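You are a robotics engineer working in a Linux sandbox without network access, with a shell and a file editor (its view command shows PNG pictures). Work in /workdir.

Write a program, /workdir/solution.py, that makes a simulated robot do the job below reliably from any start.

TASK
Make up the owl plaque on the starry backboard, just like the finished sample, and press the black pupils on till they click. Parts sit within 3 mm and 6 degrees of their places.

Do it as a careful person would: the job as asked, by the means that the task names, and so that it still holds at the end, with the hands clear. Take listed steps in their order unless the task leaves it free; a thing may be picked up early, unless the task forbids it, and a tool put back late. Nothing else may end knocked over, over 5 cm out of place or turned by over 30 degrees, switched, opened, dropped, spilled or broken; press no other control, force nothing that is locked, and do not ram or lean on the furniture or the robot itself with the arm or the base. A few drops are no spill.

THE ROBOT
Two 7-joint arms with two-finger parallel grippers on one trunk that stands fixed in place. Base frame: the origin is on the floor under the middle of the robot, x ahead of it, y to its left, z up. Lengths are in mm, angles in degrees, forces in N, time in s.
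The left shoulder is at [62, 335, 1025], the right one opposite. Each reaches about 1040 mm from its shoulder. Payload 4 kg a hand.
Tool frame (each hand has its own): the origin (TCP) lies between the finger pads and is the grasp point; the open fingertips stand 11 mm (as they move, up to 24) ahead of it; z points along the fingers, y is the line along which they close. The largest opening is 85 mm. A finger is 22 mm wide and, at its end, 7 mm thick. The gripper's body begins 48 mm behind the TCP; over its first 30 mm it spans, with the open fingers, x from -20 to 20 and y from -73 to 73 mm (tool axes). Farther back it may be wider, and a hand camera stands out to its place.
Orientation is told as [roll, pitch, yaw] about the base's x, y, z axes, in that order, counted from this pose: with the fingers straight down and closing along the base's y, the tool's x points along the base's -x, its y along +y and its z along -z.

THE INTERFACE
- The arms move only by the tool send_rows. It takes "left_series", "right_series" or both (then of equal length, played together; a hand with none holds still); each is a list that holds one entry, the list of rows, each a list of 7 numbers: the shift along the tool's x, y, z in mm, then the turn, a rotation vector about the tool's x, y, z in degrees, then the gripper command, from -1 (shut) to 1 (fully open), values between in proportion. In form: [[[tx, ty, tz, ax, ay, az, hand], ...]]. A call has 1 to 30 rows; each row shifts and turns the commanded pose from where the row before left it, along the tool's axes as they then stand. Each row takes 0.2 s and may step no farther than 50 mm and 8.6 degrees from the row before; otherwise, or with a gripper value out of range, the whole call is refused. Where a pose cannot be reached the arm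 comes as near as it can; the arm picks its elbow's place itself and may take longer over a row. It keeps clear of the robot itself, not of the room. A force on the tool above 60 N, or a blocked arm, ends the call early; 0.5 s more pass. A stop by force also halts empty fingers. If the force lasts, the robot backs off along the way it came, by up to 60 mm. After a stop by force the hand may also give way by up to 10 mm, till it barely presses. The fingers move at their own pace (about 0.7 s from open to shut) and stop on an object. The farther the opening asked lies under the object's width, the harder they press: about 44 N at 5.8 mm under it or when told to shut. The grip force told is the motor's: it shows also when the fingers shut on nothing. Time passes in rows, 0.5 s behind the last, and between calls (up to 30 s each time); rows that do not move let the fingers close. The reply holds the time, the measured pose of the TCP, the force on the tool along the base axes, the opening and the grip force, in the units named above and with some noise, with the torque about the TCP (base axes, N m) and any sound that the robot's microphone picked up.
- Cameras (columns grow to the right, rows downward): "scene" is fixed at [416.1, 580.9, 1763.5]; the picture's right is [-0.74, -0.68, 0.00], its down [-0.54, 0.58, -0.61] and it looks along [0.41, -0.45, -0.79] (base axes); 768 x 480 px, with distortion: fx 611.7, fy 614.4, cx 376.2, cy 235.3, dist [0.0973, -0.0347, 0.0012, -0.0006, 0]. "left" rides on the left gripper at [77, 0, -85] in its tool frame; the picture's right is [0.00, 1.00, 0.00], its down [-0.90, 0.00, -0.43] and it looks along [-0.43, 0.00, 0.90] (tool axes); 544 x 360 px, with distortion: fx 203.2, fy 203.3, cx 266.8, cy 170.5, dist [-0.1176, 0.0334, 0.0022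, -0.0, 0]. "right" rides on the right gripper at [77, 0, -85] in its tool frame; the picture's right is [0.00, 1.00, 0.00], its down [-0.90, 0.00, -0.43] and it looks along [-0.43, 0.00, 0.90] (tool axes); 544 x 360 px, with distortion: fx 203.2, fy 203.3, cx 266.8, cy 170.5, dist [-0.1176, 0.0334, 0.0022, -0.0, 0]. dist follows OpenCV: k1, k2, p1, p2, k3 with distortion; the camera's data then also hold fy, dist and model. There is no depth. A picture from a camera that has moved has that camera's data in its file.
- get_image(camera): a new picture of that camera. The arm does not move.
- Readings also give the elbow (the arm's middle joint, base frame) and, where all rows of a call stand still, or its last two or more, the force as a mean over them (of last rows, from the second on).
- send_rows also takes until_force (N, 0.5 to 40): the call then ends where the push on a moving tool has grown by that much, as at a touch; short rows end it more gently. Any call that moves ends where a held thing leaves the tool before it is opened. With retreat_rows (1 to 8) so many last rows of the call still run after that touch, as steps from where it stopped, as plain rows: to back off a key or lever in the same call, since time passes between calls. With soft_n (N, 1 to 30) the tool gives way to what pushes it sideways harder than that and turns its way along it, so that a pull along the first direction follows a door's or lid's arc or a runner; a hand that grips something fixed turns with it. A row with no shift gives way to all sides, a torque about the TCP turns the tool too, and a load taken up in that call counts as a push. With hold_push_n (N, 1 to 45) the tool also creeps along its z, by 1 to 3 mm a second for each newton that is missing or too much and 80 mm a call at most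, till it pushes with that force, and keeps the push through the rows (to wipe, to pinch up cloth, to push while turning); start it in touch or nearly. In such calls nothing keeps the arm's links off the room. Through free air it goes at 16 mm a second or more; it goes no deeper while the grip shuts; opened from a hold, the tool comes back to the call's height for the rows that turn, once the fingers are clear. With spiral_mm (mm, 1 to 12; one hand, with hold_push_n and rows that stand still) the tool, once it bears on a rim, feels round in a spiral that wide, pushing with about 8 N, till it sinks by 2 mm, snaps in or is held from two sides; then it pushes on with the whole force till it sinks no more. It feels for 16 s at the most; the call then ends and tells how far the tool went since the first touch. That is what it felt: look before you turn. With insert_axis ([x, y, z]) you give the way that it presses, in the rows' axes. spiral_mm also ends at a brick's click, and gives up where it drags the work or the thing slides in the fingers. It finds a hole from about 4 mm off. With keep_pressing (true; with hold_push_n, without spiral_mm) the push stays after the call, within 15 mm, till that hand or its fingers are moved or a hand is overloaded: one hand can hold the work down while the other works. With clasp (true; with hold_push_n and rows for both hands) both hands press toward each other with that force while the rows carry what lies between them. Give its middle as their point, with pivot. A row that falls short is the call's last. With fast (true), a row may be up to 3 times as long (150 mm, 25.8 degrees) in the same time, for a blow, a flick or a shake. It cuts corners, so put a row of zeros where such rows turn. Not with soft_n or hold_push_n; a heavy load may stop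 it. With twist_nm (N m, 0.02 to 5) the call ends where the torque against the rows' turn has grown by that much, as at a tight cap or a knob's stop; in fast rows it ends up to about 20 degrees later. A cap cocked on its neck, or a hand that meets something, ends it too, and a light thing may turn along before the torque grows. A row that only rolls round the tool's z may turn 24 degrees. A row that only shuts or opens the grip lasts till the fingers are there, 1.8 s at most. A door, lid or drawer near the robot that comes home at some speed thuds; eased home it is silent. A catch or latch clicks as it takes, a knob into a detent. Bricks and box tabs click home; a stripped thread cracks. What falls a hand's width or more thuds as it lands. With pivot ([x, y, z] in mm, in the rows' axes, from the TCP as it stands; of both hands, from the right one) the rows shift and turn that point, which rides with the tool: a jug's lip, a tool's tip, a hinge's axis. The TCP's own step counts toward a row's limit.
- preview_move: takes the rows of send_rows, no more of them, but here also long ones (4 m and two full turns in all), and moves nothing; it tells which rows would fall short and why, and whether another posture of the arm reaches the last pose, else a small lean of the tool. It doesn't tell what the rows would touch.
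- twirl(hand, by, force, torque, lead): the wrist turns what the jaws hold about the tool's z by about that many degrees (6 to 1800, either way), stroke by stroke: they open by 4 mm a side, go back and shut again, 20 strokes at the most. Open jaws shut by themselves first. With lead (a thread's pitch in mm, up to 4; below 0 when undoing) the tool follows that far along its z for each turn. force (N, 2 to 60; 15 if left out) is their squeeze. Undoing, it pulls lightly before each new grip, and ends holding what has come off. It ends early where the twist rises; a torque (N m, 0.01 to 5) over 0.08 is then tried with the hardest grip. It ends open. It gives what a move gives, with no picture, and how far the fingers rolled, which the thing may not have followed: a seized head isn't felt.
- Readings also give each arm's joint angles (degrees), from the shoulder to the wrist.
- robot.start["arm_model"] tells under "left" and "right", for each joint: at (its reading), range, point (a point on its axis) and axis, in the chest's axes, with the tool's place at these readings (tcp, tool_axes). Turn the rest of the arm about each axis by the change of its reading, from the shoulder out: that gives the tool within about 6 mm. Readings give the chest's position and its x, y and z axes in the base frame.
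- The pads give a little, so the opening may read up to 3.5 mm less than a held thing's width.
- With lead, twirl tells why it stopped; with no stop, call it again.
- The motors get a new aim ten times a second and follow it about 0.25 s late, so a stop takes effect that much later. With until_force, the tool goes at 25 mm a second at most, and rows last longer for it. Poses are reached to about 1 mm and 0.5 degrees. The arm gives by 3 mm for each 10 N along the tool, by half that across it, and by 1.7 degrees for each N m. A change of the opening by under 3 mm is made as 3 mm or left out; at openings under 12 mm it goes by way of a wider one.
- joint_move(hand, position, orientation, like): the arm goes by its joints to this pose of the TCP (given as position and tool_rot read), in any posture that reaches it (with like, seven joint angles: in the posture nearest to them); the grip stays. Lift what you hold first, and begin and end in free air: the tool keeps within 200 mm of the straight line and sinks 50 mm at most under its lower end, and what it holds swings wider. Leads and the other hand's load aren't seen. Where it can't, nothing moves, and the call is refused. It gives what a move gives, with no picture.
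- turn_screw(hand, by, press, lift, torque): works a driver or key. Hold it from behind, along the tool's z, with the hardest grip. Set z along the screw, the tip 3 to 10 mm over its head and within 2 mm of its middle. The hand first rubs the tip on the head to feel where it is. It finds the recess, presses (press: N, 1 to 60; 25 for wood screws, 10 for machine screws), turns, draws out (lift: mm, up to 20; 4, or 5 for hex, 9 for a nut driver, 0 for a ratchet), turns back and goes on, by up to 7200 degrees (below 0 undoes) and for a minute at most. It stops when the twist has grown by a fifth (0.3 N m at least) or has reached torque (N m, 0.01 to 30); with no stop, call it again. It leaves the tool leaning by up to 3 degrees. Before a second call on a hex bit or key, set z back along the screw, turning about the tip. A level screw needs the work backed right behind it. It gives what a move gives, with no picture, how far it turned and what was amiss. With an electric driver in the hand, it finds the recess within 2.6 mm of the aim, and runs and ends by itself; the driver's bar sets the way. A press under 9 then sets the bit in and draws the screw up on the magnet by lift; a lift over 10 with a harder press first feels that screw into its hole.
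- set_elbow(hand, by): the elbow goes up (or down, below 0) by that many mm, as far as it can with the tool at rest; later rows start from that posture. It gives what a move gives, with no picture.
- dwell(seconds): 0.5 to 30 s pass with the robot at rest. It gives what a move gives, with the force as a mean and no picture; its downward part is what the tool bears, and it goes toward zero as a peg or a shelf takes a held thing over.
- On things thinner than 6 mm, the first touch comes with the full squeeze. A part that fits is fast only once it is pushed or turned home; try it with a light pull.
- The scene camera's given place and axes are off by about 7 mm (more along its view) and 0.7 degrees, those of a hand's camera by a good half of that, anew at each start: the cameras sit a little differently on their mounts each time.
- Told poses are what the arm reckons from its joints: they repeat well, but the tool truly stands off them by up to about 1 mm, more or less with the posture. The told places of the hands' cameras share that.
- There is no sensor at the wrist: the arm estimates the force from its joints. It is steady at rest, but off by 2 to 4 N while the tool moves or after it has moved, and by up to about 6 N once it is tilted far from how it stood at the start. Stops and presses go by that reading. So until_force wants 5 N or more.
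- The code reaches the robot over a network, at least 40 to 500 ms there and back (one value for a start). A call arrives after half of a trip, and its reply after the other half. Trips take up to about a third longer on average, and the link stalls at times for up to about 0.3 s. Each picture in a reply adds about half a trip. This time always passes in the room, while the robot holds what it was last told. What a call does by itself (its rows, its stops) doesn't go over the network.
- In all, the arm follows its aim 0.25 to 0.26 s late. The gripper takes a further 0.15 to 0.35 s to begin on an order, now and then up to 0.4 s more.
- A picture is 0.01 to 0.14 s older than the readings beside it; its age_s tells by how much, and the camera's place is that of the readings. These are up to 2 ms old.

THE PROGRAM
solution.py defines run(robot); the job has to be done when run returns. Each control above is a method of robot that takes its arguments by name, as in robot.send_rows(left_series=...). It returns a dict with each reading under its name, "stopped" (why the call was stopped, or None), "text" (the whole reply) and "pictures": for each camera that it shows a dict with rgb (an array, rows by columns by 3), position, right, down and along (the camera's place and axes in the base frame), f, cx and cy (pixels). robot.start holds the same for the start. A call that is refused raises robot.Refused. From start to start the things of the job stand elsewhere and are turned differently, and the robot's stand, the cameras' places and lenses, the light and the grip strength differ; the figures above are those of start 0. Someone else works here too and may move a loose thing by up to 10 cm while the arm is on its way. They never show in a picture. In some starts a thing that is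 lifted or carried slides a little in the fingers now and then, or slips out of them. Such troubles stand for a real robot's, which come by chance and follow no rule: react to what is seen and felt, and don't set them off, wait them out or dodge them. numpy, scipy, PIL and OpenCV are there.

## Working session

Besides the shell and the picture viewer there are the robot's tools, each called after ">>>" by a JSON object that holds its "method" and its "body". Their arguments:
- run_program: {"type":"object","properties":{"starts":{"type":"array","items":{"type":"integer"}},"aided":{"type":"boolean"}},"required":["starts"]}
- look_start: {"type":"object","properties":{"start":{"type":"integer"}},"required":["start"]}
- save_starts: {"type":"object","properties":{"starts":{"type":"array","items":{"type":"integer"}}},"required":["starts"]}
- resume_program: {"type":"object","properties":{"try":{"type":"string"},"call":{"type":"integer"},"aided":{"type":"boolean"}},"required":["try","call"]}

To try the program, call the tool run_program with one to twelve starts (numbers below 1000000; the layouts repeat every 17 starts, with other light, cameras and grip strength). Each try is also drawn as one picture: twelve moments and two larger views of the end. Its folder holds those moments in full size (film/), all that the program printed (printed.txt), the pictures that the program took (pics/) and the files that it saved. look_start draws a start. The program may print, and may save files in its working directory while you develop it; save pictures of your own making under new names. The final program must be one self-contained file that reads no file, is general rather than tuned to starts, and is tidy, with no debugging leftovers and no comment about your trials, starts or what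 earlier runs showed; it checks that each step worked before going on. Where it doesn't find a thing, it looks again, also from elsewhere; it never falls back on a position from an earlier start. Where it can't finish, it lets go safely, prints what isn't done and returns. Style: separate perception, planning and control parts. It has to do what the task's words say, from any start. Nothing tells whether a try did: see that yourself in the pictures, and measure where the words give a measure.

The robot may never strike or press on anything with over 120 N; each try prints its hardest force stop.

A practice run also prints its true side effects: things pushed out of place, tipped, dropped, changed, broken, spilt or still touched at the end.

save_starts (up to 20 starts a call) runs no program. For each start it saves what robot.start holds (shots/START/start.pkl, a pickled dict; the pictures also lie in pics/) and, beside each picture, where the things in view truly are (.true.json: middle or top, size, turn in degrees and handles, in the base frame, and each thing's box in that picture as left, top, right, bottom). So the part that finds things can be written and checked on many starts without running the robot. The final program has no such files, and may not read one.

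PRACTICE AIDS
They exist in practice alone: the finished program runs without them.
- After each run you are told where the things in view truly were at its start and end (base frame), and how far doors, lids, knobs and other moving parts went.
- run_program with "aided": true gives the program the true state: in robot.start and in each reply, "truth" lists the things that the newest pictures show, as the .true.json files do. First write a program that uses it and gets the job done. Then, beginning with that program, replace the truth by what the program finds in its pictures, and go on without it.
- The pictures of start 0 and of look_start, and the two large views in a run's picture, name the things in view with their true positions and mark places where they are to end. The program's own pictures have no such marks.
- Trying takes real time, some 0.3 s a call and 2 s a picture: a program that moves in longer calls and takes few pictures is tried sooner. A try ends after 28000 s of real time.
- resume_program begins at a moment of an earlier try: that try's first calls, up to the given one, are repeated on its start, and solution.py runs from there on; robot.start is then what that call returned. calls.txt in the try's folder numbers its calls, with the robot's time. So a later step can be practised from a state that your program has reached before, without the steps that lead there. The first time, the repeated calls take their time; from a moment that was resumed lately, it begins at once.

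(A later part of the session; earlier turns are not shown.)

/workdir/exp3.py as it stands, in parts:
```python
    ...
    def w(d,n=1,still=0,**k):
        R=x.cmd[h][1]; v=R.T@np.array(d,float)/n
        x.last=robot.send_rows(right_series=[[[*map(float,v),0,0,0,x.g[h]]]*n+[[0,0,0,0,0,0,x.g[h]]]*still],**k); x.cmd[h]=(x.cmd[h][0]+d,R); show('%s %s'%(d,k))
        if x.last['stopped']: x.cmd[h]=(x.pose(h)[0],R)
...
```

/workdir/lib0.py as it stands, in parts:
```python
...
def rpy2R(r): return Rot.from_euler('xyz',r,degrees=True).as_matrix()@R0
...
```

View /workdir/start0/pics/000_scene.png

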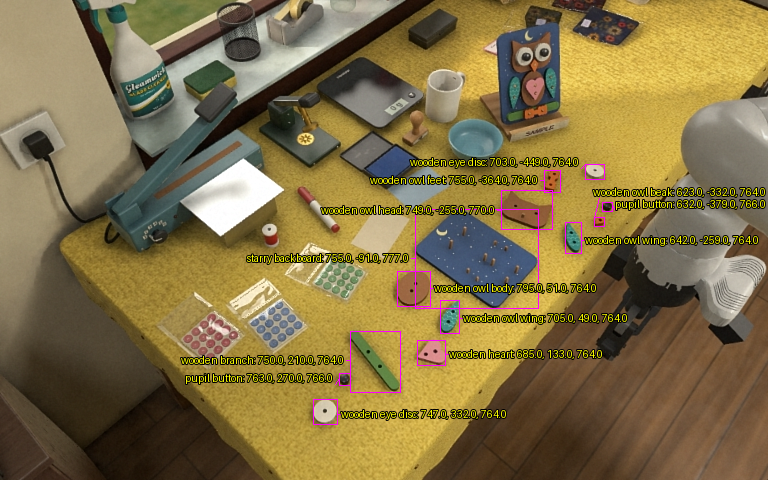

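```bash
cd /workdir; python3 - <<'E'
import json,glob
for s in range(17):
    T={}
    for c in ('scene','left','right'):
        for t in json.load(open(f'shots/{s}/pics/000_{c}.true.json'))['things']:
            T[(t['name'],tuple(t['centre']))]=t
    print(s,' | '.join(f"{t['name'].split()[-1][:5] if 'eye' not in t['name'] else 'eye'} {t['centre'][0]:.0f},{t['centre'][1]:.0f},{t['yaw']:.0f}" for t in T.values()))
E
ls v; ls runs/004_start2/pics | head -100 | tr '\n' ' '
```

```text
0 backb 755,-91,-89 | branc 750,210,169 | body 795,51,-165 | head 749,-255,-164 | wing 705,49,17 | wing 642,-259,46 | feet 755,-364,110 | heart 685,133,151 | beak 623,-332,172 | eye 747,332,-26 | eye 703,-449,162 | butto 763,270,98 | butto 632,-379,88
1 backb 692,33,-90 | branc 745,317,50 | body 588,372,35 | head 696,-218,-88 | wing 568,183,1 | wing 639,-122,-109 | feet 746,-349,-174 | heart 741,184,-65 | beak 716,-102,48 | eye 611,272,-112 | eye 604,-310,-69 | butto 709,439,-52 | butto 838,-308,-129 | butto 892,235,-76
2 backb 516,-22,-89 | branc 579,277,3 | body 567,198,87 | head 555,-181,97 | wing 506,108,95 | wing 465,-262,-19 | feet 482,-463,-129 | heart 462,360,44 | beak 457,-164,155 | eye 611,388,-144 | eye 579,-385,159 | butto 476,253,-24 | butto 641,-253,-139 | bowl 735,-270,-90 | sampl 735,-463,-110 | card 735,40,-76
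3 backb 566,-49,90 | branc 574,201,36 | body 569,85,-176 | head 552,-236,-18 | wing 444,234,93 | wing 442,-171,67 | feet 437,-239,5 | heart 582,348,142 | beak 465,-298,-167 | eye 437,90,74 | eye 516,-364,37 | butto 648,392,172 | butto 585,-435,-82 | sampl 724,-466,-107 | bowl 735,-270,-90 | card 735,40,-76
4 backb 661,-5,-92 | branc 640,308,67 | body 701,159,-69 | head 717,-161,-82 | wing 552,405,10 | wing 528,-226,1 | feet 586,-292,8 | heart 602,177,-93 | beak 593,-211,72 | eye 530,131,-147 | eye 608,-412,151 | butto 713,344,51 | butto 514,-75,88
5 backb 567,37,-90 | branc 584,357,-2 | body 439,236,-41 | head 608,-136,-74 | wing 599,438,157 | wing 470,-408,-33 | feet 461,-174,-161 | heart 408,6,-91 | beak 442,-296,-125 | eye 585,275,-25 | eye 505,-111,-108 | butto 558,187,127 | butto 514,-280,105 | bowl 735,-220,-90 | butto 742,235,-76 | sampl 727,-386,-99
6 backb 658,-71,-88 | branc 544,224,99 | body 710,237,-171 | head 714,-228,-93 | wing 630,80,86 | wing 619,-249,116 | feet 635,-504,-170 | heart 512,-115,-75 | beak 549,-341,54 | eye 503,67,84 | eye 676,-353,-153 | butto 611,306,-162 | butto 749,-357,-112 | sampl 802,-508,-105 | bowl 835,-320,-90 | butto 842,135,-76
7 backb 519,90,-97 | branc 556,358,-14 | body 530,254,-84 | head 587,-137,-154 | wing 543,454,-2 | wing 437,-63,-63 | feet 539,-389,-158 | heart 427,229,4 | beak 598,-280,117 | eye 672,107,115 | eye 478,-237,-49 | butto 613,271,15 | butto 551,-258,-145 | card 735,140,-76 | card 755,-5,-99 | butto 742,285,-76
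8 backb 604,-25,-102 | branc 452,0,97 | body 639,223,-145 | head 637,-182,3 | wing 562,378,-102 | wing 508,-172,-165 | feet 580,-409,-146 | heart 497,172,84 | beak 596,-346,24 | eye 488,242,23 | eye 487,-292,-115 | butto 524,309,-141 | butto 573,-287,-105 | card 785,40,-76 | butto 792,185,-76 | bowl 785,-270,-90
9 backb 713,-66,-88 | branc 606,75,11 | body 736,102,-168 | head 738,-251,-85 | wing 616,316,62 | wing 632,-238,175 | feet 615,-466,118 | heart 581,171,30 | beak 580,-235,-33 | eye 653,197,161 | eye 638,-333,-70 | butto 693,271,-64 | butto 760,-367,0 | butto 892,135,-76 | card 885,-10,-76
10 backb 634,3,-87 | branc 721,294,-86 | body 641,183,-124 | head 707,-154,-75 | wing 557,400,-158 | wing 626,-398,-80 | feet 565,-278,92 | heart 641,282,43 | beak 733,-283,-170 | eye 524,271,130 | eye 600,-152,139 | butto 611,440,-151 | butto 675,-307,128 | butto 842,235,-76 | card 835,90,-76
11 backb 592,-82,-92 | branc 532,218,92 | body 619,205,30 | head 651,-249,-179 | wing 456,3,176 | wing 505,-224,139 | feet 557,-314,-5 | heart 539,107,73 | beak 588,-475,-22 | eye 646,66,-25 | eye 527,-418,-61 | butto 688,328,-155 | butto 629,-404,-139
12 backb 667,135,-91 | branc 692,438,175 | body 658,340,166 | head 685,-45,-1 | wing 587,518,-39 | wing 514,77,-8 | feet 553,-268,99 | heart 583,428,-79 | beak 528,-157,29 | eye 697,509,-178 | eye 541,-49,156 | butto 560,310,119 | butto 645,-177,86
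13 backb 540,30,176 | branc 640,449,-6 | body 576,279,-3 | head 563,-189,-82 | wing 699,67,53 | wing 674,-269,-168 | feet 702,-98,-57 | heart 734,-14,94 | beak 474,-164,172 | eye 512,372,54 | eye 593,-300,-169 | butto 540,446,-22 | butto 481,-308,-163 | bowl 785,-220,-90 | sampl 775,-422,-111 | butto 792,235,-76
14 backb 600,-70,-90 | branc 642,342,140 | body 513,357,141 | head 602,-491,0 | wing 570,154,-117 | wing 655,-212,-7 | feet 580,-309,23 | heart 540,72,-35 | beak 659,-375,-75 | eye 663,247,44 | eye 575,-230,-32 | butto 599,45,128 | butto 538,-370,120 | sampl 787,-527,-98 | bowl 785,-320,-90 | butto 792,135,-76
15 backb 653,32,-93 | branc 673,305,66 | body 716,180,-96 | head 740,-171,-39 | wing 598,185,-142 | wing 673,-313,-134 | feet 803,-68,88 | heart 765,320,-71 | beak 766,-263,-16 | eye 697,427,171 | eye 634,-135,-80 | butto 619,413,-86 | butto 629,-245,125
16 backb 600,80,-90 | branc 687,436,-92 | body 647,224,-72 | head 654,-104,109 | wing 644,324,111 | wing 544,-152,-48 | feet 582,-253,163 | heart 456,310,-35 | beak 526,-35,170 | eye 556,226,90 | eye 462,130,18 | butto 526,498,22 | butto 623,-206,80 | sampl 776,-350,-117 | bowl 785,-170,-90
a.png
b.png
ba1.pkl
ba2.pkl
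c.png
m0.png
m12.png
m4.png
m8.png
s0.png
000_left.json 000_left.png 000_right.json 000_right.png 000_scene.json 000_scene.png 004_right.json 004_right.png 006_right.json 006_right.png 009_right.json 009_right.png 011_right.json 011_right.png 014_right.json 014_right.png 016_right.json 016_right.png 019_right.json 019_right.png 021_right.json 021_right.png 024_right.json 024_right.png 026_right.json 026_right.png 028_right.json 028_right.png 031_right.json 031_right.png 033_right.json 033_right.png 036_right.json 036_right.png 038_right.json 038_right.png 041_right.json 041_right.png 043_right.json 043_right.png 046_right.json 046_right.png 048_right.json 048_right.png 051_right.json 051_right.png 053_right.json 053_right.png 056_right.json 056_right.png 058_right.json 058_right.png 061_right.json 061_right.png 063_right.json 063_right.png 066_right.json 066_right.png 068_right.json 068_right.png 071_right.json 071_right.png 073_right.json 073_right.png 076_right.json 076_right.png 078_right.json 078_right.png 081_right.json 081_right.png 085_right.json 085_right.png 087_right.json 087_right.png 092_left.json 092_left.png 094_left.json 094_left.png 097_left.json 097_left.png 100_left.json 100_left.png 102_left.json 102_left.png 104_left.json 104_left.png 107_left.json 107_left.png 109_left.json 109_left.png 111_left.json 111_left.png 114_left.json 114_left.png 116_left.json 116_left.png 118_left.json 118_left.png 121_left.json 121_left.png 
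```

```bash
cd /workdir; python3 - <<'E'
import pickle,numpy as np,cv2
L=[l for l in pickle.load(open('runs/004_start2/log.pkl','rb')) if l[0]!='move']
print([(i,l[0],l[1]) for i,l in enumerate(L)])
sel=[0,5,17,21,33,41]
ims=[L[i][2]['pictures'][L[i][1]]['rgb'] for i in sel]
im=np.vstack([np.hstack(ims[i:i+2]) for i in range(0,6,2)])
cv2.imwrite('v/a.png',im[...,::-1])
for i in sel: p=L[i][2]['pictures'][L[i][1]]; print(L[i][0],p['position'],p['along'],p.keys())
E
```

```text
[(0, 'board', 'right'), (1, 'board', 'right'), (2, 'board', 'right'), (3, 'board', 'right'), (4, 'board', 'right'), (5, 'board', 'right'), (6, 'board', 'right'), (7, 'board', 'right'), (8, 'board', 'right'), (9, 'board', 'right'), (10, 'board', 'right'), (11, 'board', 'right'), (12, 'board', 'right'), (13, 'board', 'right'), (14, 'board', 'right'), (15, 'board', 'right'), (16, 'head', 'right'), (17, 'head', 'right'), (18, 'head', 'right'), (19, 'head', 'right'), (20, 'beak', 'right'), (21, 'beak', 'right'), (22, 'beak', 'right'), (23, 'beak', 'right'), (24, 'wing', 'right'), (25, 'wing', 'right'), (26, 'wing', 'right'), (27, 'wing', 'right'), (28, 'feet', 'right'), (29, 'feet', 'right'), (30, 'feet', 'right'), (31, 'feet', 'right'), (32, 'sample', 'right'), (33, 'sample', 'right'), (34, 'heart', 'left'), (35, 'heart', 'left'), (36, 'heart', 'left'), (37, 'heart', 'left'), (38, 'pupil', 'left'), (39, 'pupil', 'left'), (40, 'pupil', 'left'), (41, 'pupil', 'left'), (42, 'eye', 'left'), (43, 'eye', 'left'), (44, 'eye', 'left'), (45, 'eye', 'left'), (46, 'branch', 'left'), (47, 'branch', 'left'), (48, 'branch', 'left'), (49, 'branch', 'left'), (50, 'body', 'left'), (51, 'body', 'left'), (52, 'body', 'left'), (53, 'body', 'left'), (54, 'wing', 'left'), (55, 'wing', 'left'), (56, 'wing', 'left'), (57, 'wing',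 'left'), (58, 'board', 'left'), (59, 'board', 'left'), (60, 'board', 'left'), (61, 'board', 'left'), (62, 'board', 'left'), (63, 'board', 'left'), (64, 'board', 'left'), (65, 'board', 'left'), (66, 'board', 'left'), (67, 'board', 'left'), (68, 'grip0.5', 'left'), (69, 'grip0', 'left'), (70, 'grip-0.5', 'left'), (71, 'grip-0.8', 'left'), (72, 'grip-1', 'left')]
board [496.8 -21.7 902.6] [ 4.307e-01 -1.000e-04 -9.025e-01] dict_keys(['position', 'right', 'down', 'along', 'f', 'cx', 'cy', 'fy', 'dist', 'model', 'age_s', 'rgb'])
board [516.2 -20.9 957.9] [-0.0475 -0.0874 -0.995 ] dict_keys(['position', 'right', 'down', 'along', 'f', 'cx', 'cy', 'fy', 'dist', 'model', 'age_s', 'rgb'])
head [ 555.2 -181.9  891. ] [ 0.0014 -0.4322 -0.9017] dict_keys(['position', 'right', 'down', 'along', 'f', 'cx', 'cy', 'fy', 'dist', 'model', 'age_s', 'rgb'])
beak [ 456.1 -163.2  890.9] [-0.429  -0.0031 -0.9033] dict_keys(['position', 'right', 'down', 'along', 'f', 'cx', 'cy', 'fy', 'dist', 'model', 'age_s', 'rgb'])
sample [ 530.8 -400.8  903.5] [ 0.9104 -0.2438 -0.334 ] dict_keys(['position', 'right', 'down', 'along', 'f', 'cx', 'cy', 'fy', 'dist', 'model', 'age_s', 'rgb'])
pupil [476.  252.8 892.3] [ 4.294e-01  3.000e-04 -9.031e-01] dict_keys(['position', 'right', 'down', 'along', 'f', 'cx', 'cy', 'fy', 'dist', 'model', 'age_s', 'rgb'])
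```

View /workdir/v/a.png

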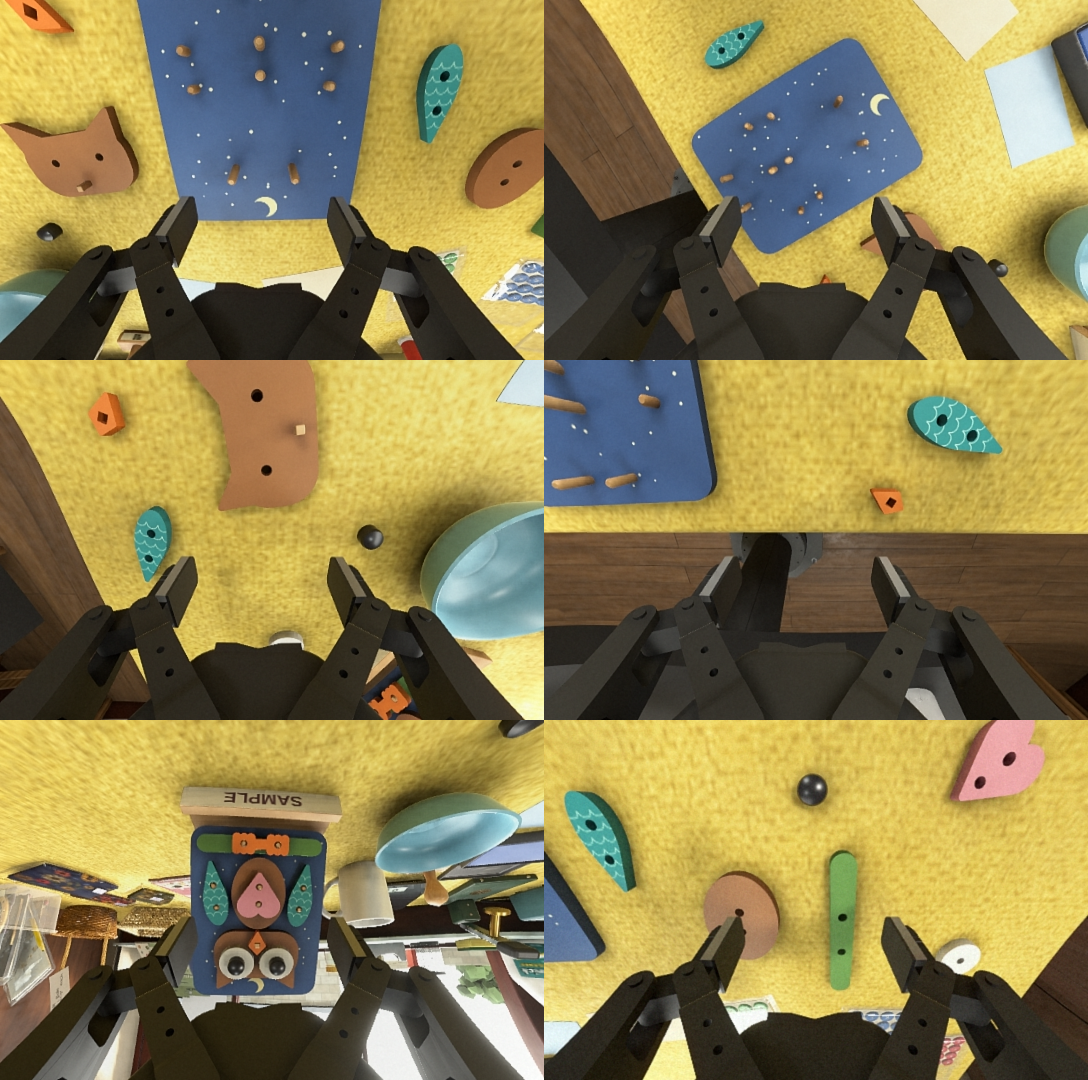

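```bash
cd /workdir; python3 - <<'E'
import pickle,numpy as np,cv2
from lib0 import *
A=pickle.load(open('runs/004_start2/log.pkl','rb'))
L=[l for l in A if l[0]!='move']
sel=[67,68,69,70,71,72]
ims=[L[i][2]['pictures'][L[i][1]]['rgb'][150:] for i in sel]
im=np.vstack([np.hstack(ims[i:i+2]) for i in range(0,6,2)])
cv2.imwrite('v/a.png',cv2.resize(im[...,::-1],None,fx=1.4,fy=1.4))
sh={'left':np.array([62,335]),'right':np.array([62,-335])}
for h in('left','right'):
    out=[]
    for l in A:
        if l[0]=='move' and l[1]==h:
            r=l[2]; R=rpy2R(r[h+'_tool_rot']); p=np.array(r[h+'_position']); w=p-309.5*R[:,2]
            az=np.degrees(np.arctan2(*(w[:2]-sh[h])[::-1])); hd=np.degrees(np.arctan2(R[1,0],R[0,0]))
            out.append((round((hd-az+180)%360-180),round(r[h+'_joint angles'][6]),round(r[h+'_joint angles'][4])))
    print(h,sorted(set(out))[::3])
for s in range(17):
    r=pickle.load(open(f'shots/{s}/start.pkl','rb')); o=[]
    for h in('left','right'):
        R=rpy2R(r[h+'_tool_rot']); p=np.array(r[h+'_position']); w=p-309.5*R[:,2]
        az=np.degrees(np.arctan2(*(w[:2]-sh[h])[::-1])); hd=np.degrees(np.arctan2(R[1,0],R[0,0]))
        o.append((np.round(p).tolist(),round((hd-az+180)%360-180),np.round(r[h+'_joint angles']).astype(int).tolist()))
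    if s in(0,2,6,12,14): print(s,o)
print(r['arm_model']['left']); print([k for k in r])
E
```

```text
left [(-175, 171, 5), (-167, 150, 27), (-149, 142, 14), (-104, 102, 4), (-92, 88, 7), (-83, 79, 6), (-24, 28, -4), (5, 9, -12), (18, -1, -17), (50, -35, -13), (104, -79, -36), (112, -92, -23), (175, 171, 26)]
right [(-173, 155, 43), (-122, -113, -10), (-109, -111, 11), (-99, -98, -1), (-38, -48, 13), (-13, -30, 18), (28, 4, 30), (77, 40, 40), (92, 61, 44), (147, 114, 51), (153, 133, 43), (170, 68, 115)]
0 [([454.0, 76.0, 1077.0], -147, [20, 23, -20, 73, 8, 85, 141]), ([462.0, -286.0, 1068.0], 173, [-42, 33, -82, 86, 33, 89, 141])]
2 [([454.0, 71.0, 1052.0], -146, [20, 24, -20, 77, 8, 81, 140]), ([452.0, -301.0, 1040.0], 175, [-46, 38, -88, 92, 38, 87, 137])]
6 [([539.0, 68.0, 1084.0], -151, [19, 35, -22, 53, 12, 94, 144]), ([543.0, -419.0, 1045.0], -170, [20, 31, 54, 75, -25, 85, -149])]
12 [([402.0, 222.0, 1088.0], -162, [-24, 11, -49, 90, 8, 82, 154]), ([440.0, -134.0, 1081.0], 152, [0, 20, -40, 80, 13, 84, 141])]
14 [([454.0, 74.0, 1028.0], -146, [21, 24, -19, 80, 8, 77, 140]), ([489.0, -393.0, 1004.0], -172, [27, 24, 51, 92, -19, 73, -152])]
{'at': [-8.95, 19.85, -48.19, 83.93, 14.76, 82.8, 140.63], 'range': [[-175.0, 175.0], [-126.0, 126.0], [-175.0, 175.0], [2.0, 145.0], [-175.0, 175.0], [-117.0, 117.0], [-175.0, 175.0]], 'point': [[60.0, 330.0, -128.4], [59.2, 335.3, 0.0], [128.8, 352.7, 197.9], [195.6, 358.9, 397.4], [351.6, 222.8, 372.8], [432.7, 156.0, 359.5], [432.5, 155.8, 192.0]], 'axis': [[0.0, 0.0, -1.0], [-0.1556, 0.9878, 0.0], [0.3355, 0.0528, 0.9406], [0.5888, 0.7676, -0.2531], [0.7667, -0.6296, -0.1257], [0.6346, 0.7729, -0.0004], [-0.0004, -0.0001, -1.0]], 'slides': [False, False, False, False, False, False, False], 'tcp': [432.5, 155.8, 50.0], 'tool_axes':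 [[-1.0, 0.0003, 0.0004], [0.0003, 1.0, -0.0001], [-0.0004, -0.0001, -1.0]]}
['stopped', 'text', 't', 'left_position', 'left_tool_rot', 'left_wrist_force', 'left_torque', 'left_grip_width', 'left_grip_force', 'left_joint angles', 'left_elbow', 'right_position', 'right_tool_rot', 'right_wrist_force', 'right_torque', 'right_grip_width', 'right_grip_force', 'right_joint angles', 'right_elbow', 'chest position', 'chest axes', 'pictures', 'arm_model']
```

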